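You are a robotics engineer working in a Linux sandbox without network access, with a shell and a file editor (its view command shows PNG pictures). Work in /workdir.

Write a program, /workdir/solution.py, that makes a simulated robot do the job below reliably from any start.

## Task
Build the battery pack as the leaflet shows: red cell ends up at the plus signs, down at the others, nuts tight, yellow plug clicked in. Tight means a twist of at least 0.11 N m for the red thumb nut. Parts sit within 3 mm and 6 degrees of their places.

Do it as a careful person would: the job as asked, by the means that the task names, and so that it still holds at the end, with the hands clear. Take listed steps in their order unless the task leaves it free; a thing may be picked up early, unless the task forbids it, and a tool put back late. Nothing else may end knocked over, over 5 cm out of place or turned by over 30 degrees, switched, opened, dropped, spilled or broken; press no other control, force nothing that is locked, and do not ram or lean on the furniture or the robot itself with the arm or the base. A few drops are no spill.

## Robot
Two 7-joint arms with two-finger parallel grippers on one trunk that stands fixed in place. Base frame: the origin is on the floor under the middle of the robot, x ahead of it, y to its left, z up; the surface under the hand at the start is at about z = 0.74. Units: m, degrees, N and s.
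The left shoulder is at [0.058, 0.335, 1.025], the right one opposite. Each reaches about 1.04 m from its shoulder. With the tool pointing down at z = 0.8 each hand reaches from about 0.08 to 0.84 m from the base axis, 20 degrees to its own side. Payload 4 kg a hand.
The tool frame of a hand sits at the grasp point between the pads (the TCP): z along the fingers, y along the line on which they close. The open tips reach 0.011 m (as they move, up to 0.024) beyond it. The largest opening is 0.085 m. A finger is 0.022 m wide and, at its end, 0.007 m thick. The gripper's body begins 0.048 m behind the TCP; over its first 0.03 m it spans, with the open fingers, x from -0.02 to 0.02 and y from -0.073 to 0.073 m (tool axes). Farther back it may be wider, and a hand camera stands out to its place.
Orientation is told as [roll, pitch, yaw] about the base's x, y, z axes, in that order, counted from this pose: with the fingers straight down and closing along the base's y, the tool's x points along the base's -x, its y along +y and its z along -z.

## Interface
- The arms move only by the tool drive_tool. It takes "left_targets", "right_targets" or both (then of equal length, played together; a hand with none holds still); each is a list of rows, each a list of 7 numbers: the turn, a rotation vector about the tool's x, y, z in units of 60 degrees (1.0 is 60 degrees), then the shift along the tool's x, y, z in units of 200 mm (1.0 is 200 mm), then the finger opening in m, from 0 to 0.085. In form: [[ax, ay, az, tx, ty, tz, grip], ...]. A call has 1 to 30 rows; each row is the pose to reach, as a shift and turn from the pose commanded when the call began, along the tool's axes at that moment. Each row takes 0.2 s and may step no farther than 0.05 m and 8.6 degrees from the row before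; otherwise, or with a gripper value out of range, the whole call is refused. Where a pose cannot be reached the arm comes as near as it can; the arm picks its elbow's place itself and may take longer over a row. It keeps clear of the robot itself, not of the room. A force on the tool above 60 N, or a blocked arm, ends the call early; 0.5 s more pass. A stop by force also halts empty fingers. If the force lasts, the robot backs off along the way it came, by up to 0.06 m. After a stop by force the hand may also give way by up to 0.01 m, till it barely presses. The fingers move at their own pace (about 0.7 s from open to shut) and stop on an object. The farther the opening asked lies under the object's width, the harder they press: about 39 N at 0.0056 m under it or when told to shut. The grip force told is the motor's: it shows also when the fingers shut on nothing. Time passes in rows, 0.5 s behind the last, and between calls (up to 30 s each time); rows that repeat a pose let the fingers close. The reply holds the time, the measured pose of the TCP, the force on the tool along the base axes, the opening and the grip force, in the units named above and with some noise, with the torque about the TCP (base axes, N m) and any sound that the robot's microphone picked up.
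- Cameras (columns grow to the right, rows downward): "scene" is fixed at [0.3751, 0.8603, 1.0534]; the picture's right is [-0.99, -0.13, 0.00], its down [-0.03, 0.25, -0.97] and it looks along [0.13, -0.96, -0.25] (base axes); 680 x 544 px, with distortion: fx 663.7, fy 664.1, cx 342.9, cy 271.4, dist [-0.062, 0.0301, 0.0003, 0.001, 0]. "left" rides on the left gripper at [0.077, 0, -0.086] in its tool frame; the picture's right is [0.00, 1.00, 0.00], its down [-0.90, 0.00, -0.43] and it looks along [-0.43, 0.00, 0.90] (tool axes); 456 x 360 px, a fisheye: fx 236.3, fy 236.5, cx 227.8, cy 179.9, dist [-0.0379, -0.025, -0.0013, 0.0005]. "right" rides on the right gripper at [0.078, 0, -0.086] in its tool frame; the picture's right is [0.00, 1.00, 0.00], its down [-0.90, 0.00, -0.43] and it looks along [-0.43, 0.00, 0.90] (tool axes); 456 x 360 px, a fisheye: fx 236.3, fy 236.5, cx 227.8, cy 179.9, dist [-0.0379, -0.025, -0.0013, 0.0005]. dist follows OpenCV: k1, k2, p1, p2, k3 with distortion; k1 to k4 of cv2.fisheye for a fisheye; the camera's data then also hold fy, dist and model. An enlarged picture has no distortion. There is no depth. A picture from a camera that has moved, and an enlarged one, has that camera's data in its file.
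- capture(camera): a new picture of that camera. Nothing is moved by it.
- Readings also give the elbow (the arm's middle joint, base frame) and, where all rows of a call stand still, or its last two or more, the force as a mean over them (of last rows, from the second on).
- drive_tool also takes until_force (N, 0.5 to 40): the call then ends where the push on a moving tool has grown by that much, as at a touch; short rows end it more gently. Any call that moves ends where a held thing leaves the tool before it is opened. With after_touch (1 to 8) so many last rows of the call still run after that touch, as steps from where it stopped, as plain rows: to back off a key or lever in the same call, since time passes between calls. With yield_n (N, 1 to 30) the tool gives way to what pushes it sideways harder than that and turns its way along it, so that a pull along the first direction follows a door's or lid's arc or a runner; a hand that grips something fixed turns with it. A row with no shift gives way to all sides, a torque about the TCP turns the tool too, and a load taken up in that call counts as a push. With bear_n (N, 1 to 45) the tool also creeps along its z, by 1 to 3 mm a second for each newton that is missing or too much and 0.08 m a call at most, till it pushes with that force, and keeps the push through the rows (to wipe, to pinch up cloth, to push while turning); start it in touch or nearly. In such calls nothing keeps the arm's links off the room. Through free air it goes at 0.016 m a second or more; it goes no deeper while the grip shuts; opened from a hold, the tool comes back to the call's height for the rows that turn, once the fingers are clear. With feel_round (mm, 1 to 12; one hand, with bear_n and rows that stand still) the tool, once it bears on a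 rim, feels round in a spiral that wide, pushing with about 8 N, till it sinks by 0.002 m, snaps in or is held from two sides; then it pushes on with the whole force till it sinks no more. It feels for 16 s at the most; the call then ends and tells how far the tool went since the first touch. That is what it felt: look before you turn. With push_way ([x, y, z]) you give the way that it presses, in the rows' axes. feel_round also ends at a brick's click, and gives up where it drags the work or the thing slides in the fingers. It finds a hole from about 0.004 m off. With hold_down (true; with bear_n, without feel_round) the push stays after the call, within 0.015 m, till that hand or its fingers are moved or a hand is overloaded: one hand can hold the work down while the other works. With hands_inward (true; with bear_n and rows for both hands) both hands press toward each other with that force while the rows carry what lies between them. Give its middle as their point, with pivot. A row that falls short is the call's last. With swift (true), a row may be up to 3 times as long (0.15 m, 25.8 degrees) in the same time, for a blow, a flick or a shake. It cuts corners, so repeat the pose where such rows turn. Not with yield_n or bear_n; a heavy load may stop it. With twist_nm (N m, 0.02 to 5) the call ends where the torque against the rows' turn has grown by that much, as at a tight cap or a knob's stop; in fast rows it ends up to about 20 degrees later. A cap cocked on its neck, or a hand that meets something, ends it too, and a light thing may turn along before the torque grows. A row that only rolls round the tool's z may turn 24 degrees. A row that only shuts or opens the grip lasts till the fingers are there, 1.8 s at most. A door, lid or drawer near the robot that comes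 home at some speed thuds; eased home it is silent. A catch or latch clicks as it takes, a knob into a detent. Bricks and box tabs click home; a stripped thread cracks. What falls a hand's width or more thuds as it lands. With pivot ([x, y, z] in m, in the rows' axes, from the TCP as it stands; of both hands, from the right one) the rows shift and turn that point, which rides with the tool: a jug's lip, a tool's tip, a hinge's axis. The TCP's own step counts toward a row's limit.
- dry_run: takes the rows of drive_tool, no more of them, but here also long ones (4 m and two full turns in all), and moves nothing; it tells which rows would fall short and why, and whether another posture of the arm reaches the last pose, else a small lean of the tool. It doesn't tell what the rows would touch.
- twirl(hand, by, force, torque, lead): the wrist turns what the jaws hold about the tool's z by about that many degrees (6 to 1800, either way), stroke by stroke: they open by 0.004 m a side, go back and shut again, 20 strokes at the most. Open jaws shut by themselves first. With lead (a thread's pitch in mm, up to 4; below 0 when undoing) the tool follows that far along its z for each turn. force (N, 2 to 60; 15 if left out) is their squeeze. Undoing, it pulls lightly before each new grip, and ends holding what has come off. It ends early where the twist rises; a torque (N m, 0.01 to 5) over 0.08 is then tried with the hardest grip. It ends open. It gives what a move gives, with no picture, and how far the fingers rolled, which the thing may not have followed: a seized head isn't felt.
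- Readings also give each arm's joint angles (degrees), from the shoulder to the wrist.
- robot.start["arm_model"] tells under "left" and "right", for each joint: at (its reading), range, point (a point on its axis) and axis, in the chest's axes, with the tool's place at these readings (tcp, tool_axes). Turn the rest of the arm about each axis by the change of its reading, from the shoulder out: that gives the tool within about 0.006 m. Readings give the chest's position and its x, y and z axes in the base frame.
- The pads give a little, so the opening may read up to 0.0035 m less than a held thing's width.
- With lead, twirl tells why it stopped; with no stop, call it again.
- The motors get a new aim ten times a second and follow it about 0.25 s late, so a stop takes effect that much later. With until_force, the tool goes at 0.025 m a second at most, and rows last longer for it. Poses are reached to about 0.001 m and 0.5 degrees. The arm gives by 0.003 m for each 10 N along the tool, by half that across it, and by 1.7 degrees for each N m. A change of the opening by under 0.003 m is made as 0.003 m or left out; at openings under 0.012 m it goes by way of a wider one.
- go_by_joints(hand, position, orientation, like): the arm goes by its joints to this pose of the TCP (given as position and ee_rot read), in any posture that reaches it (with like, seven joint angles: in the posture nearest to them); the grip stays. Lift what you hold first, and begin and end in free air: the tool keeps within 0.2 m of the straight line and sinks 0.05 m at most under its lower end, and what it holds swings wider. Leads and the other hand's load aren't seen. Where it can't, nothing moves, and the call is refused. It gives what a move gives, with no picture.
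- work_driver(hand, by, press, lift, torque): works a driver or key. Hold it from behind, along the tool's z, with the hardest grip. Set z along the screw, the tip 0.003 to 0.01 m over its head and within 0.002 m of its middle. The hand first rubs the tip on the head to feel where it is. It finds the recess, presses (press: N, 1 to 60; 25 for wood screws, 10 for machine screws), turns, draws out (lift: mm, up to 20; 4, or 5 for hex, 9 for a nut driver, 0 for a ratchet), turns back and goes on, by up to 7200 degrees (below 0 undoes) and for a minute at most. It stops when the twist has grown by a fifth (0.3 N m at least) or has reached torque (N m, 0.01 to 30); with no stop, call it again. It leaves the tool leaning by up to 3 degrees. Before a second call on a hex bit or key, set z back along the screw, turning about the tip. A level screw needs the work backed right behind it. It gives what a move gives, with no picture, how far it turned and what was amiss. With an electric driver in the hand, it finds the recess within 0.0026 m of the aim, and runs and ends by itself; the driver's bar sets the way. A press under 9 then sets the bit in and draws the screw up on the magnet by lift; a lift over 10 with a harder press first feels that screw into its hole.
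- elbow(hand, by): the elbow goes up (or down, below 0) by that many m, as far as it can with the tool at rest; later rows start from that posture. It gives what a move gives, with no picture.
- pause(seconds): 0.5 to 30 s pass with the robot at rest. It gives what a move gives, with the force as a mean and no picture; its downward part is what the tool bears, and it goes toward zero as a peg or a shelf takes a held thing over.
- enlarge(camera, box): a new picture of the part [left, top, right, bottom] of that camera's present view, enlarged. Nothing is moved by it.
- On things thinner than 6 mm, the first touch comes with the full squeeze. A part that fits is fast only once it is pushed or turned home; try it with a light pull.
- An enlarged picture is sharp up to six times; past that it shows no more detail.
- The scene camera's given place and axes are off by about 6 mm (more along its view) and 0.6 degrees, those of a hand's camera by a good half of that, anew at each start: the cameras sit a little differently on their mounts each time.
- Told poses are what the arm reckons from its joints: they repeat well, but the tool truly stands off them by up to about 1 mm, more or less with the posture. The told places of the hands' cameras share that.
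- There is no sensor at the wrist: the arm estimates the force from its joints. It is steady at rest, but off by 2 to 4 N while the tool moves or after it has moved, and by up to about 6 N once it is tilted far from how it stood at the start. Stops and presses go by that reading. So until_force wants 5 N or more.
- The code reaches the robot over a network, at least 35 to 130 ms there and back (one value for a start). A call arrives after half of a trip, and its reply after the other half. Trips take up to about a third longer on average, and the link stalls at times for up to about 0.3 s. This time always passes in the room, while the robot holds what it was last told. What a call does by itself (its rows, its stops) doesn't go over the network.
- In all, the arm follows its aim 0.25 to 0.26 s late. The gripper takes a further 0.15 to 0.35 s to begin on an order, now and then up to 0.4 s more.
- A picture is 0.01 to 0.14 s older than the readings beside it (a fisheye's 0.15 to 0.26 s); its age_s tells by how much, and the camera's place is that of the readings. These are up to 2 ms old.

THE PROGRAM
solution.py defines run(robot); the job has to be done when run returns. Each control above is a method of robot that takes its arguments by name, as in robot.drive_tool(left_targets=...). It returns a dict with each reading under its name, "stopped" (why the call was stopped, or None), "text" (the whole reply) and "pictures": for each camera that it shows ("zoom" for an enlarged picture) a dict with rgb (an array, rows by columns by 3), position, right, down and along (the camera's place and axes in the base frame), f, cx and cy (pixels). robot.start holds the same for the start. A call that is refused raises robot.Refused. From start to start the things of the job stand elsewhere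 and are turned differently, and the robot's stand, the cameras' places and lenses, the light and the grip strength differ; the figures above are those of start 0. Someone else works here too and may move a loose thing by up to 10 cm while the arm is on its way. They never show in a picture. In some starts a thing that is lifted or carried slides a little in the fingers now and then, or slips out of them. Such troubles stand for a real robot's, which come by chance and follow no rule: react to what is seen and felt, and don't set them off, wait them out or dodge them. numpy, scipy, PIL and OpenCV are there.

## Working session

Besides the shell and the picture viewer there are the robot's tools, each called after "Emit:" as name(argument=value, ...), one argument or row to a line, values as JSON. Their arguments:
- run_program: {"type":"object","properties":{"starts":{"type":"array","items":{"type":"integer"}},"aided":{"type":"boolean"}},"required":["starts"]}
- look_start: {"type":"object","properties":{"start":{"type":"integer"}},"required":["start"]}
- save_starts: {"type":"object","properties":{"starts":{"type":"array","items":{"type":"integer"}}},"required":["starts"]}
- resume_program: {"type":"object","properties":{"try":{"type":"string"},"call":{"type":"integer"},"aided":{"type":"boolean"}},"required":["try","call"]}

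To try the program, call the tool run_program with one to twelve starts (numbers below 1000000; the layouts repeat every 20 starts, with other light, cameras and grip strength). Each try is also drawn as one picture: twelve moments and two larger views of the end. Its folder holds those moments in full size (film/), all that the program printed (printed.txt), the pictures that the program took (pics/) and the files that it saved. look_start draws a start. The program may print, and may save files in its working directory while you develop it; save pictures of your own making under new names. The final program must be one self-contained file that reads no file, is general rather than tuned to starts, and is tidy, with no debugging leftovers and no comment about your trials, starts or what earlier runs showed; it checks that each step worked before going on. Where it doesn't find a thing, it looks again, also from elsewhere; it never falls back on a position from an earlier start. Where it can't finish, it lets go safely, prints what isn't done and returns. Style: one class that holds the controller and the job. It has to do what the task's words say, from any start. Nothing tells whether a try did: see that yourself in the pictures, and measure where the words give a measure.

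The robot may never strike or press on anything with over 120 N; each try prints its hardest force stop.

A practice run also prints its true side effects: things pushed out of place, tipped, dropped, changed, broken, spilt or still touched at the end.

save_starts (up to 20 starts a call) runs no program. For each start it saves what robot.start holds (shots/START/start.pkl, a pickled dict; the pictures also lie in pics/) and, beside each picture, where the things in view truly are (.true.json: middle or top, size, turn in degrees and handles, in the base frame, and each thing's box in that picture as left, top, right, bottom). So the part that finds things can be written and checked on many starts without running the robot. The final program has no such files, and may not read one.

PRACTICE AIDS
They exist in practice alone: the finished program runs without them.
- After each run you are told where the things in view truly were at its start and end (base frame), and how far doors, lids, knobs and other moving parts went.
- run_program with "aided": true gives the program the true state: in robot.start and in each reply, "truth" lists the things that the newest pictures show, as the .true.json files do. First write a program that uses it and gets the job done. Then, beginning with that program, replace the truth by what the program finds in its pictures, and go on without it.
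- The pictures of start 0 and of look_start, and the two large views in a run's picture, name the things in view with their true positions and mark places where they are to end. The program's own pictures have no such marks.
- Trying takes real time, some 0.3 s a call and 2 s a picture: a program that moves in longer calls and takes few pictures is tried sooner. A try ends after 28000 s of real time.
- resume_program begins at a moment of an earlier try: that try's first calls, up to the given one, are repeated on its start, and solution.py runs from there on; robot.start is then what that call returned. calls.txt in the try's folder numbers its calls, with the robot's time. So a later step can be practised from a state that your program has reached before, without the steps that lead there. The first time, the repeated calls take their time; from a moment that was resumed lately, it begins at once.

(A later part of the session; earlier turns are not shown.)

```bash
cd /workdir
cat > dev/p1_geo.py <<'E'
"""Builds the six-cell battery pack that the leaflet shows.

Both hand cameras are calibrated on the holder's contacts. Parts are found by colour in a plan
view of the bench, measured by fitting their outlines to enlarged pictures, and measured again in
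the hand just before they are set. Cells and plug lie flat: the left hand picks them up and passes
them to the right hand, which takes them by the end that is to be on top.

Poses are 4 x 4 matrices in metres. Shapes are given in millimetres. A part's x runs along it, its
y is the way it is gripped and its z points up while it lies on the bench. The holder's x runs
towards the socket and its y towards the leaflet, with the origin on the bench under the middle of
the row of pockets.
"""
from itertools import product
from types import SimpleNamespace

import cv2
import numpy as np
from scipy.optimize import least_squares
from scipy.spatial.transform import Rotation

MM = 0.001
X, Y, Z = np.eye(3)


def turn(degrees):
    return Rotation.from_rotvec(np.array(degrees, float), degrees=True).as_matrix()


def rotation_of(axes):
    return Rotation.from_matrix(axes).as_rotvec(degrees=True)


def pose(position=(0, 0, 0), axes=None):
    result = np.eye(4)
    result[:3, 3] = position
    if axes is not None:
        result[:3, :3] = axes
    return result


def placed(x=0, y=0, z=0, yaw=0):
    return pose(MM * np.array([x, y, z]), turn(yaw * Z))


def raised(frame, millimetres):
    return placed(z=millimetres) @ frame


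def inverse(frame):
    return pose(-frame[:3, :3].T @ frame[:3, 3], frame[:3, :3].T)


def apply(frame, points):
    return np.asarray(points, float) @ frame[:3, :3].T + frame[:3, 3]


def heading(frame):
    return np.degrees(np.arctan2(frame[1, 0], frame[0, 0]))


def levelled(frame):
    return pose(frame[:3, 3], turn(heading(frame) * Z))


def gap(first, second):
    """Distance in millimetres and angle in degrees between two poses."""
    change = inverse(first) @ second
    return np.linalg.norm(change[:3, 3]) / MM, np.linalg.norm(rotation_of(change[:3, :3]))


def ring(x, z, radius, count=72):
    angle = np.linspace(0, 2 * np.pi, count, endpoint=False)
    return MM * np.c_[x + radius * np.cos(angle), radius * np.sin(angle), np.full(count, z)]


def hoops(*sections):
    """Circles round the x axis, each given as (x, radius)."""
    return np.vstack([ring(0, x, radius)[:, ::-1] for x, radius in sections])


def slab(start, end, half_width, heights, corner):
    """Rectangles with rounded corners, one at each height."""
    centres = product((start + corner, end - corner), (corner - half_width, half_width - corner), heights)
    return np.vstack([ring(x, z, corner, 24) + y * MM * Y for x, y, z in centres])


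def block(xs, ys, zs, spacing=1000):
    """A grid of points that fills a box."""
    ticks = [np.linspace(a, b, 1 + int(np.ceil(abs(b - a) / spacing))) for a, b in (xs, ys, zs)]
    return MM * np.array(list(product(*ticks)))


# The robot.
SIDES = {"left": 1, "right": -1}
DOWN = np.diag([-1.0, 1.0, -1.0])
SHOULDER = np.array([0.058, 0.335, 1.025])
WRIST = 0.309
EASY_REACH, FULL_REACH, LEAST_REACH = 0.705, 0.73, 0.27
WIDEST = 85

# The holder and the leaflet.
BENCH_HEIGHT = 0.74
POCKETS = 26 * (np.arange(6) - 2.5)
CONTACT_HEIGHT, RIM_HEIGHT, CELL_TOP = 10, 22, 53
STUDS, STUD_TOP, THREAD_PITCH = (-92, 92), 82.5, 0.8
FRAME_SEAT, LINK_SEAT, COVER_SEAT, NUT_SEAT = 43, 52.5, 57, 71
SOCKET, SOCKET_TOP = 116, 22
TRAVEL_HEIGHT = 150
LEAFLET_LEAN = 26.8
TIGHTENING_TORQUE = 0.17

# Hue and its tolerance in degrees.
HUES = {"red": (4, 14), "orange": (21, 9), "copper": (26, 16), "wood": (33, 7), "yellow": (45, 10),
        "green": (125, 45), "blue": (220, 30)}

# A shape is a list of convex pieces: (points, what its edge looks like, the way it faces if it is flat).
STUD_SHAPE = [(np.vstack([ring(x, 76, 2.5), ring(x, 80, 2.5), ring(x, STUD_TOP, 1.3)]), "bright", None)
              for x in STUDS]
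SOCKET_SHAPE = [(slab(SOCKET - 6.85, SOCKET + 6.85, 10.85, (10, SOCKET_TOP), 0.1), "yellow", None)]
PARTS = {
    "cell": SimpleNamespace(
        colour="green", area=(330, 1300), lies_at=16, extent=((-22, 22), (-11.5, 11.5), (-19, 11.5)),
        shape=[(hoops((-21, 10.7), (-20.5, 11.2), (11, 11.2)), "green", None),
               (hoops((11, 11.2), (20.5, 11.2), (21, 10.7)), "red", None),
               (hoops((21.7, 5)), "bare", X), (hoops((-21, 9.5)), "bare", -X)]),
    "frame": SimpleNamespace(
        colour=None, area=None, lies_at=0, extent=((-101, 101), (-18, 18), (0, 14)),
        shape=[(ring(x, 14, 2.9), "any", Z) for x in STUDS] + [(ring(x, 14, 12), "any", Z) for x in POCKETS]
        + [(slab(-101, 101, 18, [14], 4), "any", Z)]),
    "link": SimpleNamespace(
        colour="orange", area=(450, 1600), lies_at=0, extent=((-23.5, 23.5), (-10.5, 10.5), (0, 15)),
        shape=[(slab(-23.55, 23.55, 10.55, (5.1, 6.5), 10.5), "orange", None),
               (slab(-13.8, 13.8, 5.75, (6.5, 14.6), 0.8), "orange", None)]
        + [(np.vstack([ring(x, 1, 10.55), ring(x, 6.5, 10.55)]), "orange", None) for x in (-13, 13)]),
    "cover": SimpleNamespace(
        colour="blue", area=(3500, 13000), lies_at=0, extent=((-101, 101), (-18, 18), (0, 14)),
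        shape=[(slab(-101, 101, 18, (11, 14), 4), "blue", None), (slab(-55, 55, 10, [14], 0.1), "bare", Z)]
        + [(ring(x, 14, 2.9), "any", Z) for x in STUDS]),
    "nut": SimpleNamespace(
        colour="red", area=(110, 520), lies_at=0, extent=((-8, 8), (-8, 8), (0, 13)),
        shape=[(np.vstack([ring(0, 3, 8), ring(0, 13, 8)]), "red", None), (ring(0, 13, 2.7), "dark", Z)]),
    "plug": SimpleNamespace(
        colour="yellow", area=(280, 1200), lies_at=6, extent=((-12, 27), (-10, 10), (-6, 6)),
        shape=[(slab(-12, 0, 8, (-4, 4), 0.3), "yellow", None),
               (np.vstack([slab(0, 20, 10, (-5, 5), 0.8), slab(0.8, 19.2, 9.2, (-5.8, 5.8), 0.8)]), "yellow", None)]),
}

# A grip from above: the part's width, the heights of the pads' middle and of the lowest fingertip,
# and the choice of places along the part and of turns about the upright.
GRIPS = {
    "cell": SimpleNamespace(width=22.8, height=0, floor=-5.5, slides=(0,), yaws=(0, 180)),
    "cell end": SimpleNamespace(width=22.8, height=0, floor=-5.5, slides=(-14.5,), yaws=(0,)),
    "frame": SimpleNamespace(width=36, height=8, floor=3, slides=(0, -25, 25, -50, 50, -70, 70), yaws=(0, 180)),
    "link": SimpleNamespace(width=11.5, height=11, floor=7.5, slides=(0, -5, 5), yaws=(0, 180)),
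    "cover": SimpleNamespace(width=36, height=9, floor=4, slides=(0, -25, 25, -50, 50, -70, 70), yaws=(0, 180)),
    "nut": SimpleNamespace(width=16, height=8, floor=3.5, slides=(0,), yaws=range(0, 360, 30)),
    "plug": SimpleNamespace(width=20, height=1, floor=-3, slides=(10, 15), yaws=(0, 180)),
    "plug end": SimpleNamespace(width=16, height=0, floor=-4, slides=(-13,), yaws=(0,)),
}
UPRIGHT = pose(axes=turn(-90 * Y))
REVERSED = placed(yaw=180)

# The plan view of the bench: its millimetres per pixel and its points in the holder's frame.
PLAN_STEP = 1.5
PLAN = MM * np.stack(np.meshgrid(np.arange(-620, 620, PLAN_STEP), np.arange(-300, 360, PLAN_STEP), 0), -1)[:, :, 0]


def fingertip(opening):
    """How many millimetres the fingertips reach beyond the TCP."""
    return 24 - 13 * (max(opening - 15, 0) / 70) ** 2.1


def hand_boxes(opening):
    """Boxes in the tool's frame that hold the fingers, the gripper, the wrist and, last, the camera."""
    half, tip = opening / 2, fingertip(opening)
    sided = [(11, half, half + 8, tip - 13, tip), (12, half, half + 16, tip - 40, tip - 13),
             (20, 5, half + 33, -78, tip - 40)]
    boxes = [((-x, x), (side * a, side * b), (top, bottom)) for x, a, b, top, bottom in sided for side in (-1, 1)]
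    return boxes + [((-20, 20), (-45, 45), (-78, -48)), ((-44, 44), (-44, 44), (-310, -78)),
                    ((55, 100), (-20, 20), (-110, -66))]


def box_distance(points, frame, extent):
    """Least distance in millimetres from points to a box; negative inside it."""
    low, high = np.array(extent).T
    local = apply(inverse(frame), points) / MM
    beyond = np.maximum(low - local, local - high)
    return (np.linalg.norm(np.maximum(beyond, 0), axis=1) + np.minimum(beyond.max(1), 0)).min()


def tool_axes(twist, swing):
    """Tool axes from a turn about the upright and a lean, given as a level rotation vector."""
    return turn(swing) @ turn(twist * Z) @ DOWN


def twist_and_swing(frame, near):
    """Undoes tool_axes, with the twist wound to within half a turn of near."""
    across = np.cross(-Z, frame[:3, 2])
    size = np.linalg.norm(across) + 1e-12
    swing = across / size * np.degrees(np.arctan2(size, -frame[2, 2]))
    twist = heading(turn(-swing) @ frame[:3, :3] @ DOWN)
    return near + (twist - near + 180) % 360 - 180, swing


def arm_vector(hand, tool):
    """From the shoulder to the wrist."""
    return tool[:3, 3] - WRIST * tool[:3, 2] - SHOULDER * [1, SIDES[hand], 1]


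def stretch(hand, tool):
    return np.linalg.norm(arm_vector(hand, tool))


def middle_twist(hand, tool):
    """The twist at which the last joint is in the middle of its range."""
    arm = arm_vector(hand, tool)
    return np.degrees(np.arctan2(arm[1], arm[0])) + 165 * SIDES[hand]


def within_reach(hand, tool, reach=EASY_REACH, about=None):
    """The tool pose, leaned outwards about a point as far as the arm needs to reach it."""
    about = tool[:3, 3] if about is None else about
    axis = np.cross(arm_vector(hand, tool), Z)
    for lean in np.arange(0, 50, 0.5):
        axes = turn(lean * axis / np.linalg.norm(axis))
        leaned = pose(about - axes @ about, axes) @ tool
        if stretch(hand, leaned) <= reach:
            break
    return leaned


def project(view, points):
    local = apply(inverse(view["pose"]), points)
    radius = np.hypot(local[..., 0], local[..., 1]) + 1e-12
    if view.get("model") == "fisheye":
        angle = np.minimum(np.arctan2(radius, local[..., 2]), 1.4)
        scale = angle * np.polyval([*view["dist"][::-1], 1], angle ** 2) / radius
    else:
        scale = 1 / np.maximum(local[..., 2], 1e-3)
    return local[..., :2] * scale[..., None] * [view["f"], view.get("fy", view["f"])] + [view["cx"], view["cy"]]


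def sample(image, pixels):
    pixels = pixels.astype(np.float32)
    return cv2.remap(image, pixels[..., 0], pixels[..., 1], cv2.INTER_LINEAR, borderMode=cv2.BORDER_REPLICATE)


def likeness(rgb, colour):
    """How much each pixel has the colour, from 0 to 1."""
    hsv = cv2.cvtColor(rgb.astype(np.float32), cv2.COLOR_RGB2HSV)
    hue, tolerance = HUES[colour]
    off = np.abs((hsv[..., 0] - hue + 180) % 360 - 180)
    saturation = hsv[..., 1] * hsv[..., 2] / (hsv[..., 2] + 10)
    return np.clip(2.5 - 2 * off / tolerance, 0, 1) * np.clip((saturation - 0.18) / 0.17, 0, 1)


def outline(view, shape, frame):
    """Points on the visible edges of a shape, with their outward directions in the picture, piece by piece."""
    eye = apply(inverse(frame), view["pose"][:3, 3])
    pieces = []
    for cloud, look, facing in shape:
        sight = eye - cloud.mean(0)
        if facing is None or facing @ sight > 0.25 * np.linalg.norm(sight):
            pixels = project(view, apply(frame, cloud)).astype(np.float32)
            order = cv2.convexHull(pixels, returnPoints=False)[:, 0]
            pieces.append(SimpleNamespace(corners=cloud[order], hull=pixels[order], look=look,
                                          solid=facing is None, distance=np.linalg.norm(sight)))
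    for piece in pieces:
        steps = np.roll(piece.hull, -1, 0) - piece.hull
        lengths = np.linalg.norm(steps, axis=1) + 1e-9
        ends = np.cumsum(lengths)
        along = np.linspace(0, ends[-1], int(np.clip(ends[-1] / 4, 24, 300)), endpoint=False)
        side = np.searchsorted(ends, along, side="right")
        share = (1 - (ends[side] - along) / lengths[side])[:, None]
        points = piece.corners[side] + share * (np.roll(piece.corners, -1, 0) - piece.corners)[side]
        spots = project(view, apply(frame, points))
        keep = np.all((spots > 4) & (spots < np.array(view["rgb"].shape[1::-1]) - 5), axis=1)
        for other in pieces:
            if other is not piece and piece.solid and other.solid and (
                    other.look == piece.look or other.distance < piece.distance):
                keep &= [cv2.pointPolygonTest(other.hull, tuple(spot), True) < 1 for spot in spots.tolist()]
        if keep.any():
            yield points[keep], (steps[side, ::-1] * [1, -1] / lengths[side, None])[keep], piece.look


def find_edges(view, pixels, normals, look, reach):
    """The edge of the given look within reach of each pixel along its normal, and whether there is one."""
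    offsets = np.arange(-reach - 4, reach + 5)
    lines = pixels[:, None] + offsets[None, :, None] * normals[:, None]
    sideways = normals[:, None, ::-1] * [1, -1]
    profile = np.mean([sample(view["smooth"], lines + k * sideways) for k in (-1.5, 0, 1.5)], axis=0)
    slope = np.linalg.norm(np.gradient(profile, axis=1), axis=2)
    score = slope[:, 4:-4]
    score = np.sqrt(score) * (score >= slope[:, 3:-5]) * (score >= slope[:, 5:-3]) * (score > 1.2)
    if look in ("dark", "bright"):
        light = profile.sum(2)
        score *= (light[:, 2:-6] > light[:, 6:-2]) == (look == "bright")
    elif look != "any":
        if look == "bare":
            inside = 1 - sum(likeness(profile, colour) for colour in ("red", "green", "blue"))
        else:
            inside = likeness(profile, look)
        score *= np.clip(inside[:, 1:-7] - inside[:, 7:-1] - 0.3, 0, None)
    score *= np.exp(-0.5 * (offsets[4:-4] / reach) ** 2)
    rows, best = np.arange(len(pixels)), score.argmax(1) + 4
    before, peak, after = slope[rows, best - 1], slope[rows, best], slope[rows, best + 1]
    fraction = np.clip(0.5 * (before - after) / np.minimum(before - 2 * peak + after, -1e-6), -0.5, 0.5)
    return pixels + (offsets[best] + fraction)[:, None] * normals, score.max(1) > 0


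def fit(views, shape, start, slack, axes=np.eye(3), reaches=(24, 16, 8, 4, 3)):
    """The pose near start at which a shape fits the pictures, and the share of its outline that fits.

    slack gives the likely shifts (mm) and turns (degrees) from start, along and about the axes.
    """
    def moved(change):
        return pose(start[:3, 3] + axes @ change[:3] * MM, turn(axes @ change[3:]) @ start[:3, :3])

    def errors(change):
        frame = moved(change)
        return np.concatenate([np.zeros(0)] + [((project(view, apply(frame, points)) - edges) * normals).sum(1)
                                               for view, points, normals, edges in matches])

    change, stiffness = np.zeros(6), 1 / np.array(slack, float) ** 2
    for reach in reaches:
        matches, total, frame = [], 0, moved(change)
        for view in views:
            for points, normals, look in outline(view, shape, frame):
                edges, found = find_edges(view, project(view, apply(frame, points)), normals, look, reach)
                matches.append((view, points[found], normals[found], edges[found]))
                total += len(points)
        error = errors(change)
        if len(error) < 10:
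            return start, 0.0
        slopes = np.array([errors(change + 0.01 * unit) - error for unit in np.eye(6)]).T / 0.01
        for _ in range(4):
            weights = 300 / max(len(error), 40) / (1 + (error / max(0.7, reach / 4)) ** 2)
            change = change - np.linalg.solve(slopes.T * weights @ slopes + np.diag(stiffness),
                                              slopes.T * weights @ error + stiffness * change)
            error = errors(change)
    return moved(change), np.sum(np.abs(error) < 1.3) / total


def blobs(mask):
    """The patches of a plan-view mask, each as its points in millimetres and its own mask."""
    count, labels, stats, _ = cv2.connectedComponentsWithStats(mask.astype(np.uint8))
    for label in range(1, count):
        if stats[label, cv2.CC_STAT_AREA] * PLAN_STEP ** 2 > 60:
            own = labels == label
            yield PLAN[own][:, :2] / MM, own


def grown(mask, millimetres):
    size = 2 * round(millimetres / PLAN_STEP) + 1
    return cv2.dilate(mask.astype(np.uint8), cv2.getStructuringElement(cv2.MORPH_ELLIPSE, (size, size))) > 0


def long_way(points):
    """The direction in degrees in which points spread most."""
    direction = np.linalg.eigh(np.cov(points.T))[1][:, 1]
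    return np.degrees(np.arctan2(direction[1], direction[0]))


def best_match(layers, yaws, score):
    """Slides and turns a pattern over plan-view layers; gives its best place in the plan and its score.

    score(mean) rates the pattern, where mean(layer, points) is a layer's mean at the pattern's points.
    """
    def mean(name, points):
        kernel = np.zeros((101, 101), np.float32)
        cells = np.round(apply(placed(yaw=yaw), points)[:, :2] / (2 * PLAN_STEP * MM)).astype(int) + 50
        np.add.at(kernel, (cells[:, 1], cells[:, 0]), 1 / len(cells))
        return cv2.filter2D(small[name], -1, kernel)

    small = {name: cv2.GaussianBlur(layer.astype(np.float32), (0, 0), 0.8)[::2, ::2] for name, layer in layers.items()}
    best = (None, -np.inf)
    for yaw in yaws:
        scores = score(mean)
        row, column = np.unravel_index(scores.argmax(), scores.shape)
        if scores[row, column] > best[1]:
            best = pose(PLAN[2 * row, 2 * column], turn(yaw * Z)), scores[row, column]
    return best

E
```

```text
(no output)
```

```bash
cd /workdir && ls -la . dev runs && cat dev/p1_geo.py
```

```text
.:
total 40
drwxr-xr-x  7 agent agent 4096 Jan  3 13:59 .
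drwxr-xr-x 22 root  root  4096 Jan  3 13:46 ..
drwxr-xr-x  2 agent agent 4096 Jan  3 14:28 dev
drwxr-xr-x  2 agent agent 4096 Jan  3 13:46 pics
drwxr-xr-x  6 agent agent 4096 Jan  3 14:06 runs
drwxr-xr-x 22 agent agent 4096 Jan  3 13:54 shots
-rw-r--r--  1 agent agent 5881 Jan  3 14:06 solution.py
drwxr-xr-x  3 agent agent 4096 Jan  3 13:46 start0

dev:
total 12456
drwxr-xr-x 2 agent agent    4096 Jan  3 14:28 .
drwxr-xr-x 7 agent agent    4096 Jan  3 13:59 ..
-rw-r--r-- 1 agent agent    3161 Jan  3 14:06 base.py
-rw-r--r-- 1 agent agent     373 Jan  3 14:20 cal0.pkl
-rw-r--r-- 1 agent agent    4780 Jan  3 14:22 geo.py
-rw-r--r-- 1 agent agent    1747 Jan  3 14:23 geo2.py
-rw-r--r-- 1 agent agent  368137 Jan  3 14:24 m.png
-rw-r--r-- 1 agent agent 1654796 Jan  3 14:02 m2.png
-rw-r--r-- 1 agent agent 1271715 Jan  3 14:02 m3.png
-rw-r--r-- 1 agent agent     630 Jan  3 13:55 mont.py
-rw-r--r-- 1 agent agent 9369671 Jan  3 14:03 obs.pkl
-rw-r--r-- 1 agent agent   17497 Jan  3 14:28 p1_geo.py
-rw-r--r-- 1 agent agent     804 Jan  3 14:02 t1.py
-rw-r--r-- 1 agent agent    1387 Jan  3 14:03 t2.py
-rw-r--r-- 1 agent agent    2539 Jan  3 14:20 t3.py
-rw-r--r-- 1 agent agent    1841 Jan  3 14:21 t4.py
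-rw-r--r-- 1 agent agent    1342 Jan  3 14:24 t5.py
-rw-r--r-- 1 agent agent    5110 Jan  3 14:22 vis0.py

runs:
total 24
drwxr-xr-x 6 agent agent 4096 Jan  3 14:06 .
drwxr-xr-x 7 agent agent 4096 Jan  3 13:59 ..
drwxr-xr-x 4 agent agent 4096 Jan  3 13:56 002_start0
drwxr-xr-x 4 agent agent 4096 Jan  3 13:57 003_start0
drwxr-xr-x 4 agent agent 4096 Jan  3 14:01 004_start0
drwxr-xr-x 4 agent agent 4096 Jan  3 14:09 005_start0
"""Builds the six-cell battery pack that the leaflet shows.

Both hand cameras are calibrated on the holder's contacts. Parts are found by colour in a plan
view of the bench, measured by fitting their outlines to enlarged pictures, and measured again in
the hand just before they are set. Cells and plug lie flat: the left hand picks them up and passes
them to the right hand, which takes them by the end that is to be on top.

Poses are 4 x 4 matrices in metres. Shapes are given in millimetres. A part's x runs along it, its
y is the way it is gripped and its z points up while it lies on the bench. The holder's x runs
towards the socket and its y towards the leaflet, with the origin on the bench under the middle of
the row of pockets.
"""
from itertools import product
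from types import SimpleNamespace

import cv2
import numpy as np
from scipy.optimize import least_squares
from scipy.spatial.transform import Rotation

MM = 0.001
X, Y, Z = np.eye(3)


def turn(degrees):
    return Rotation.from_rotvec(np.array(degrees, float), degrees=True).as_matrix()


def rotation_of(axes):
    return Rotation.from_matrix(axes).as_rotvec(degrees=True)


def pose(position=(0, 0, 0), axes=None):
    result = np.eye(4)
    result[:3, 3] = position
    if axes is not None:
        result[:3, :3] = axes
    return result


def placed(x=0, y=0, z=0, yaw=0):
    return pose(MM * np.array([x, y, z]), turn(yaw * Z))


def raised(frame, millimetres):
    return placed(z=millimetres) @ frame


def inverse(frame):
    return pose(-frame[:3, :3].T @ frame[:3, 3], frame[:3, :3].T)


def apply(frame, points):
    return np.asarray(points, float) @ frame[:3, :3].T + frame[:3, 3]


def heading(frame):
    return np.degrees(np.arctan2(frame[1, 0], frame[0, 0]))


def levelled(frame):
    return pose(frame[:3, 3], turn(heading(frame) * Z))


def gap(first, second):
    """Distance in millimetres and angle in degrees between two poses."""
    change = inverse(first) @ second
    return np.linalg.norm(change[:3, 3]) / MM, np.linalg.norm(rotation_of(change[:3, :3]))


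def ring(x, z, radius, count=72):
    angle = np.linspace(0, 2 * np.pi, count, endpoint=False)
    return MM * np.c_[x + radius * np.cos(angle), radius * np.sin(angle), np.full(count, z)]


def hoops(*sections):
    """Circles round the x axis, each given as (x, radius)."""
    return np.vstack([ring(0, x, radius)[:, ::-1] for x, radius in sections])


def slab(start, end, half_width, heights, corner):
    """Rectangles with rounded corners, one at each height."""
    centres = product((start + corner, end - corner), (corner - half_width, half_width - corner), heights)
    return np.vstack([ring(x, z, corner, 24) + y * MM * Y for x, y, z in centres])


def block(xs, ys, zs, spacing=1000):
    """A grid of points that fills a box."""
    ticks = [np.linspace(a, b, 1 + int(np.ceil(abs(b - a) / spacing))) for a, b in (xs, ys, zs)]
    return MM * np.array(list(product(*ticks)))


# The robot.
SIDES = {"left": 1, "right": -1}
DOWN = np.diag([-1.0, 1.0, -1.0])
SHOULDER = np.array([0.058, 0.335, 1.025])
WRIST = 0.309
EASY_REACH, FULL_REACH, LEAST_REACH = 0.705, 0.73, 0.27
WIDEST = 85

# The holder and the leaflet.
BENCH_HEIGHT = 0.74
POCKETS = 26 * (np.arange(6) - 2.5)
CONTACT_HEIGHT, RIM_HEIGHT, CELL_TOP = 10, 22, 53
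STUDS, STUD_TOP, THREAD_PITCH = (-92, 92), 82.5, 0.8
FRAME_SEAT, LINK_SEAT, COVER_SEAT, NUT_SEAT = 43, 52.5, 57, 71
SOCKET, SOCKET_TOP = 116, 22
TRAVEL_HEIGHT = 150
LEAFLET_LEAN = 26.8
TIGHTENING_TORQUE = 0.17

# Hue and its tolerance in degrees.
HUES = {"red": (4, 14), "orange": (21, 9), "copper": (26, 16), "wood": (33, 7), "yellow": (45, 10),
        "green": (125, 45), "blue": (220, 30)}

# A shape is a list of convex pieces: (points, what its edge looks like, the way it faces if it is flat).
STUD_SHAPE = [(np.vstack([ring(x, 76, 2.5), ring(x, 80, 2.5), ring(x, STUD_TOP, 1.3)]), "bright", None)
              for x in STUDS]
SOCKET_SHAPE = [(slab(SOCKET - 6.85, SOCKET + 6.85, 10.85, (10, SOCKET_TOP), 0.1), "yellow", None)]
PARTS = {
    "cell": SimpleNamespace(
        colour="green", area=(330, 1300), lies_at=16, extent=((-22, 22), (-11.5, 11.5), (-19, 11.5)),
        shape=[(hoops((-21, 10.7), (-20.5, 11.2), (11, 11.2)), "green", None),
               (hoops((11, 11.2), (20.5, 11.2), (21, 10.7)), "red", None),
               (hoops((21.7, 5)), "bare", X), (hoops((-21, 9.5)), "bare", -X)]),
    "frame": SimpleNamespace(
        colour=None, area=None, lies_at=0, extent=((-101, 101), (-18, 18), (0, 14)),
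        shape=[(ring(x, 14, 2.9), "any", Z) for x in STUDS] + [(ring(x, 14, 12), "any", Z) for x in POCKETS]
        + [(slab(-101, 101, 18, [14], 4), "any", Z)]),
    "link": SimpleNamespace(
        colour="orange", area=(450, 1600), lies_at=0, extent=((-23.5, 23.5), (-10.5, 10.5), (0, 15)),
        shape=[(slab(-23.55, 23.55, 10.55, (5.1, 6.5), 10.5), "orange", None),
               (slab(-13.8, 13.8, 5.75, (6.5, 14.6), 0.8), "orange", None)]
        + [(np.vstack([ring(x, 1, 10.55), ring(x, 6.5, 10.55)]), "orange", None) for x in (-13, 13)]),
    "cover": SimpleNamespace(
        colour="blue", area=(3500, 13000), lies_at=0, extent=((-101, 101), (-18, 18), (0, 14)),
        shape=[(slab(-101, 101, 18, (11, 14), 4), "blue", None), (slab(-55, 55, 10, [14], 0.1), "bare", Z)]
        + [(ring(x, 14, 2.9), "any", Z) for x in STUDS]),
    "nut": SimpleNamespace(
        colour="red", area=(110, 520), lies_at=0, extent=((-8, 8), (-8, 8), (0, 13)),
        shape=[(np.vstack([ring(0, 3, 8), ring(0, 13, 8)]), "red", None), (ring(0, 13, 2.7), "dark", Z)]),
    "plug": SimpleNamespace(
        colour="yellow", area=(280, 1200), lies_at=6, extent=((-12, 27), (-10, 10), (-6, 6)),
        shape=[(slab(-12, 0, 8, (-4, 4), 0.3), "yellow", None),
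               (np.vstack([slab(0, 20, 10, (-5, 5), 0.8), slab(0.8, 19.2, 9.2, (-5.8, 5.8), 0.8)]), "yellow", None)]),
}

# A grip from above: the part's width, the heights of the pads' middle and of the lowest fingertip,
# and the choice of places along the part and of turns about the upright.
GRIPS = {
    "cell": SimpleNamespace(width=22.8, height=0, floor=-5.5, slides=(0,), yaws=(0, 180)),
    "cell end": SimpleNamespace(width=22.8, height=0, floor=-5.5, slides=(-14.5,), yaws=(0,)),
    "frame": SimpleNamespace(width=36, height=8, floor=3, slides=(0, -25, 25, -50, 50, -70, 70), yaws=(0, 180)),
    "link": SimpleNamespace(width=11.5, height=11, floor=7.5, slides=(0, -5, 5), yaws=(0, 180)),
    "cover": SimpleNamespace(width=36, height=9, floor=4, slides=(0, -25, 25, -50, 50, -70, 70), yaws=(0, 180)),
    "nut": SimpleNamespace(width=16, height=8, floor=3.5, slides=(0,), yaws=range(0, 360, 30)),
    "plug": SimpleNamespace(width=20, height=1, floor=-3, slides=(10, 15), yaws=(0, 180)),
    "plug end": SimpleNamespace(width=16, height=0, floor=-4, slides=(-13,), yaws=(0,)),
}
UPRIGHT = pose(axes=turn(-90 * Y))
REVERSED = placed(yaw=180)

# The plan view of the bench: its millimetres per pixel and its points in the holder's frame.
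PLAN_STEP = 1.5
PLAN = MM * np.stack(np.meshgrid(np.arange(-620, 620, PLAN_STEP), np.arange(-300, 360, PLAN_STEP), 0), -1)[:, :, 0]


def fingertip(opening):
    """How many millimetres the fingertips reach beyond the TCP."""
    return 24 - 13 * (max(opening - 15, 0) / 70) ** 2.1


def hand_boxes(opening):
    """Boxes in the tool's frame that hold the fingers, the gripper, the wrist and, last, the camera."""
    half, tip = opening / 2, fingertip(opening)
    sided = [(11, half, half + 8, tip - 13, tip), (12, half, half + 16, tip - 40, tip - 13),
             (20, 5, half + 33, -78, tip - 40)]
    boxes = [((-x, x), (side * a, side * b), (top, bottom)) for x, a, b, top, bottom in sided for side in (-1, 1)]
    return boxes + [((-20, 20), (-45, 45), (-78, -48)), ((-44, 44), (-44, 44), (-310, -78)),
                    ((55, 100), (-20, 20), (-110, -66))]


def box_distance(points, frame, extent):
    """Least distance in millimetres from points to a box; negative inside it."""
    low, high = np.array(extent).T
    local = apply(inverse(frame), points) / MM
    beyond = np.maximum(low - local, local - high)
    return (np.linalg.norm(np.maximum(beyond, 0), axis=1) + np.minimum(beyond.max(1), 0)).min()


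def tool_axes(twist, swing):
    """Tool axes from a turn about the upright and a lean, given as a level rotation vector."""
    return turn(swing) @ turn(twist * Z) @ DOWN


def twist_and_swing(frame, near):
    """Undoes tool_axes, with the twist wound to within half a turn of near."""
    across = np.cross(-Z, frame[:3, 2])
    size = np.linalg.norm(across) + 1e-12
    swing = across / size * np.degrees(np.arctan2(size, -frame[2, 2]))
    twist = heading(turn(-swing) @ frame[:3, :3] @ DOWN)
    return near + (twist - near + 180) % 360 - 180, swing


def arm_vector(hand, tool):
    """From the shoulder to the wrist."""
    return tool[:3, 3] - WRIST * tool[:3, 2] - SHOULDER * [1, SIDES[hand], 1]


def stretch(hand, tool):
    return np.linalg.norm(arm_vector(hand, tool))


def middle_twist(hand, tool):
    """The twist at which the last joint is in the middle of its range."""
    arm = arm_vector(hand, tool)
    return np.degrees(np.arctan2(arm[1], arm[0])) + 165 * SIDES[hand]


def within_reach(hand, tool, reach=EASY_REACH, about=None):
    """The tool pose, leaned outwards about a point as far as the arm needs to reach it."""
    about = tool[:3, 3] if about is None else about
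    axis = np.cross(arm_vector(hand, tool), Z)
    for lean in np.arange(0, 50, 0.5):
        axes = turn(lean * axis / np.linalg.norm(axis))
        leaned = pose(about - axes @ about, axes) @ tool
        if stretch(hand, leaned) <= reach:
            break
    return leaned


def project(view, points):
    local = apply(inverse(view["pose"]), points)
    radius = np.hypot(local[..., 0], local[..., 1]) + 1e-12
    if view.get("model") == "fisheye":
        angle = np.minimum(np.arctan2(radius, local[..., 2]), 1.4)
        scale = angle * np.polyval([*view["dist"][::-1], 1], angle ** 2) / radius
    else:
        scale = 1 / np.maximum(local[..., 2], 1e-3)
    return local[..., :2] * scale[..., None] * [view["f"], view.get("fy", view["f"])] + [view["cx"], view["cy"]]


def sample(image, pixels):
    pixels = pixels.astype(np.float32)
    return cv2.remap(image, pixels[..., 0], pixels[..., 1], cv2.INTER_LINEAR, borderMode=cv2.BORDER_REPLICATE)


def likeness(rgb, colour):
    """How much each pixel has the colour, from 0 to 1."""
    hsv = cv2.cvtColor(rgb.astype(np.float32), cv2.COLOR_RGB2HSV)
    hue, tolerance = HUES[colour]
    off = np.abs((hsv[..., 0] - hue + 180) % 360 - 180)
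    saturation = hsv[..., 1] * hsv[..., 2] / (hsv[..., 2] + 10)
    return np.clip(2.5 - 2 * off / tolerance, 0, 1) * np.clip((saturation - 0.18) / 0.17, 0, 1)


def outline(view, shape, frame):
    """Points on the visible edges of a shape, with their outward directions in the picture, piece by piece."""
    eye = apply(inverse(frame), view["pose"][:3, 3])
    pieces = []
    for cloud, look, facing in shape:
        sight = eye - cloud.mean(0)
        if facing is None or facing @ sight > 0.25 * np.linalg.norm(sight):
            pixels = project(view, apply(frame, cloud)).astype(np.float32)
            order = cv2.convexHull(pixels, returnPoints=False)[:, 0]
            pieces.append(SimpleNamespace(corners=cloud[order], hull=pixels[order], look=look,
                                          solid=facing is None, distance=np.linalg.norm(sight)))
    for piece in pieces:
        steps = np.roll(piece.hull, -1, 0) - piece.hull
        lengths = np.linalg.norm(steps, axis=1) + 1e-9
        ends = np.cumsum(lengths)
        along = np.linspace(0, ends[-1], int(np.clip(ends[-1] / 4, 24, 300)), endpoint=False)
        side = np.searchsorted(ends, along, side="right")
        share = (1 - (ends[side] - along) / lengths[side])[:, None]
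        points = piece.corners[side] + share * (np.roll(piece.corners, -1, 0) - piece.corners)[side]
        spots = project(view, apply(frame, points))
        keep = np.all((spots > 4) & (spots < np.array(view["rgb"].shape[1::-1]) - 5), axis=1)
        for other in pieces:
            if other is not piece and piece.solid and other.solid and (
                    other.look == piece.look or other.distance < piece.distance):
                keep &= [cv2.pointPolygonTest(other.hull, tuple(spot), True) < 1 for spot in spots.tolist()]
        if keep.any():
            yield points[keep], (steps[side, ::-1] * [1, -1] / lengths[side, None])[keep], piece.look


def find_edges(view, pixels, normals, look, reach):
    """The edge of the given look within reach of each pixel along its normal, and whether there is one."""
    offsets = np.arange(-reach - 4, reach + 5)
    lines = pixels[:, None] + offsets[None, :, None] * normals[:, None]
    sideways = normals[:, None, ::-1] * [1, -1]
    profile = np.mean([sample(view["smooth"], lines + k * sideways) for k in (-1.5, 0, 1.5)], axis=0)
    slope = np.linalg.norm(np.gradient(profile, axis=1), axis=2)
    score = slope[:, 4:-4]
    score = np.sqrt(score) * (score >= slope[:, 3:-5]) * (score >= slope[:, 5:-3]) * (score > 1.2)
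    if look in ("dark", "bright"):
        light = profile.sum(2)
        score *= (light[:, 2:-6] > light[:, 6:-2]) == (look == "bright")
    elif look != "any":
        if look == "bare":
            inside = 1 - sum(likeness(profile, colour) for colour in ("red", "green", "blue"))
        else:
            inside = likeness(profile, look)
        score *= np.clip(inside[:, 1:-7] - inside[:, 7:-1] - 0.3, 0, None)
    score *= np.exp(-0.5 * (offsets[4:-4] / reach) ** 2)
    rows, best = np.arange(len(pixels)), score.argmax(1) + 4
    before, peak, after = slope[rows, best - 1], slope[rows, best], slope[rows, best + 1]
    fraction = np.clip(0.5 * (before - after) / np.minimum(before - 2 * peak + after, -1e-6), -0.5, 0.5)
    return pixels + (offsets[best] + fraction)[:, None] * normals, score.max(1) > 0


def fit(views, shape, start, slack, axes=np.eye(3), reaches=(24, 16, 8, 4, 3)):
    """The pose near start at which a shape fits the pictures, and the share of its outline that fits.

    slack gives the likely shifts (mm) and turns (degrees) from start, along and about the axes.
    """
    def moved(change):
        return pose(start[:3, 3] + axes @ change[:3] * MM, turn(axes @ change[3:]) @ start[:3, :3])

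    def errors(change):
        frame = moved(change)
        return np.concatenate([np.zeros(0)] + [((project(view, apply(frame, points)) - edges) * normals).sum(1)
                                               for view, points, normals, edges in matches])

    change, stiffness = np.zeros(6), 1 / np.array(slack, float) ** 2
    for reach in reaches:
        matches, total, frame = [], 0, moved(change)
        for view in views:
            for points, normals, look in outline(view, shape, frame):
                edges, found = find_edges(view, project(view, apply(frame, points)), normals, look, reach)
                matches.append((view, points[found], normals[found], edges[found]))
                total += len(points)
        error = errors(change)
        if len(error) < 10:
            return start, 0.0
        slopes = np.array([errors(change + 0.01 * unit) - error for unit in np.eye(6)]).T / 0.01
        for _ in range(4):
            weights = 300 / max(len(error), 40) / (1 + (error / max(0.7, reach / 4)) ** 2)
            change = change - np.linalg.solve(slopes.T * weights @ slopes + np.diag(stiffness),
                                              slopes.T * weights @ error + stiffness * change)
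            error = errors(change)
    return moved(change), np.sum(np.abs(error) < 1.3) / total


def blobs(mask):
    """The patches of a plan-view mask, each as its points in millimetres and its own mask."""
    count, labels, stats, _ = cv2.connectedComponentsWithStats(mask.astype(np.uint8))
    for label in range(1, count):
        if stats[label, cv2.CC_STAT_AREA] * PLAN_STEP ** 2 > 60:
            own = labels == label
            yield PLAN[own][:, :2] / MM, own


def grown(mask, millimetres):
    size = 2 * round(millimetres / PLAN_STEP) + 1
    return cv2.dilate(mask.astype(np.uint8), cv2.getStructuringElement(cv2.MORPH_ELLIPSE, (size, size))) > 0


def long_way(points):
    """The direction in degrees in which points spread most."""
    direction = np.linalg.eigh(np.cov(points.T))[1][:, 1]
    return np.degrees(np.arctan2(direction[1], direction[0]))


def best_match(layers, yaws, score):
    """Slides and turns a pattern over plan-view layers; gives its best place in the plan and its score.

    score(mean) rates the pattern, where mean(layer, points) is a layer's mean at the pattern's points.
    """
    def mean(name, points):
        kernel = np.zeros((101, 101), np.float32)
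        cells = np.round(apply(placed(yaw=yaw), points)[:, :2] / (2 * PLAN_STEP * MM)).astype(int) + 50
        np.add.at(kernel, (cells[:, 1], cells[:, 0]), 1 / len(cells))
        return cv2.filter2D(small[name], -1, kernel)

    small = {name: cv2.GaussianBlur(layer.astype(np.float32), (0, 0), 0.8)[::2, ::2] for name, layer in layers.items()}
    best = (None, -np.inf)
    for yaw in yaws:
        scores = score(mean)
        row, column = np.unravel_index(scores.argmax(), scores.shape)
        if scores[row, column] > best[1]:
            best = pose(PLAN[2 * row, 2 * column], turn(yaw * Z)), scores[row, column]
    return best
```

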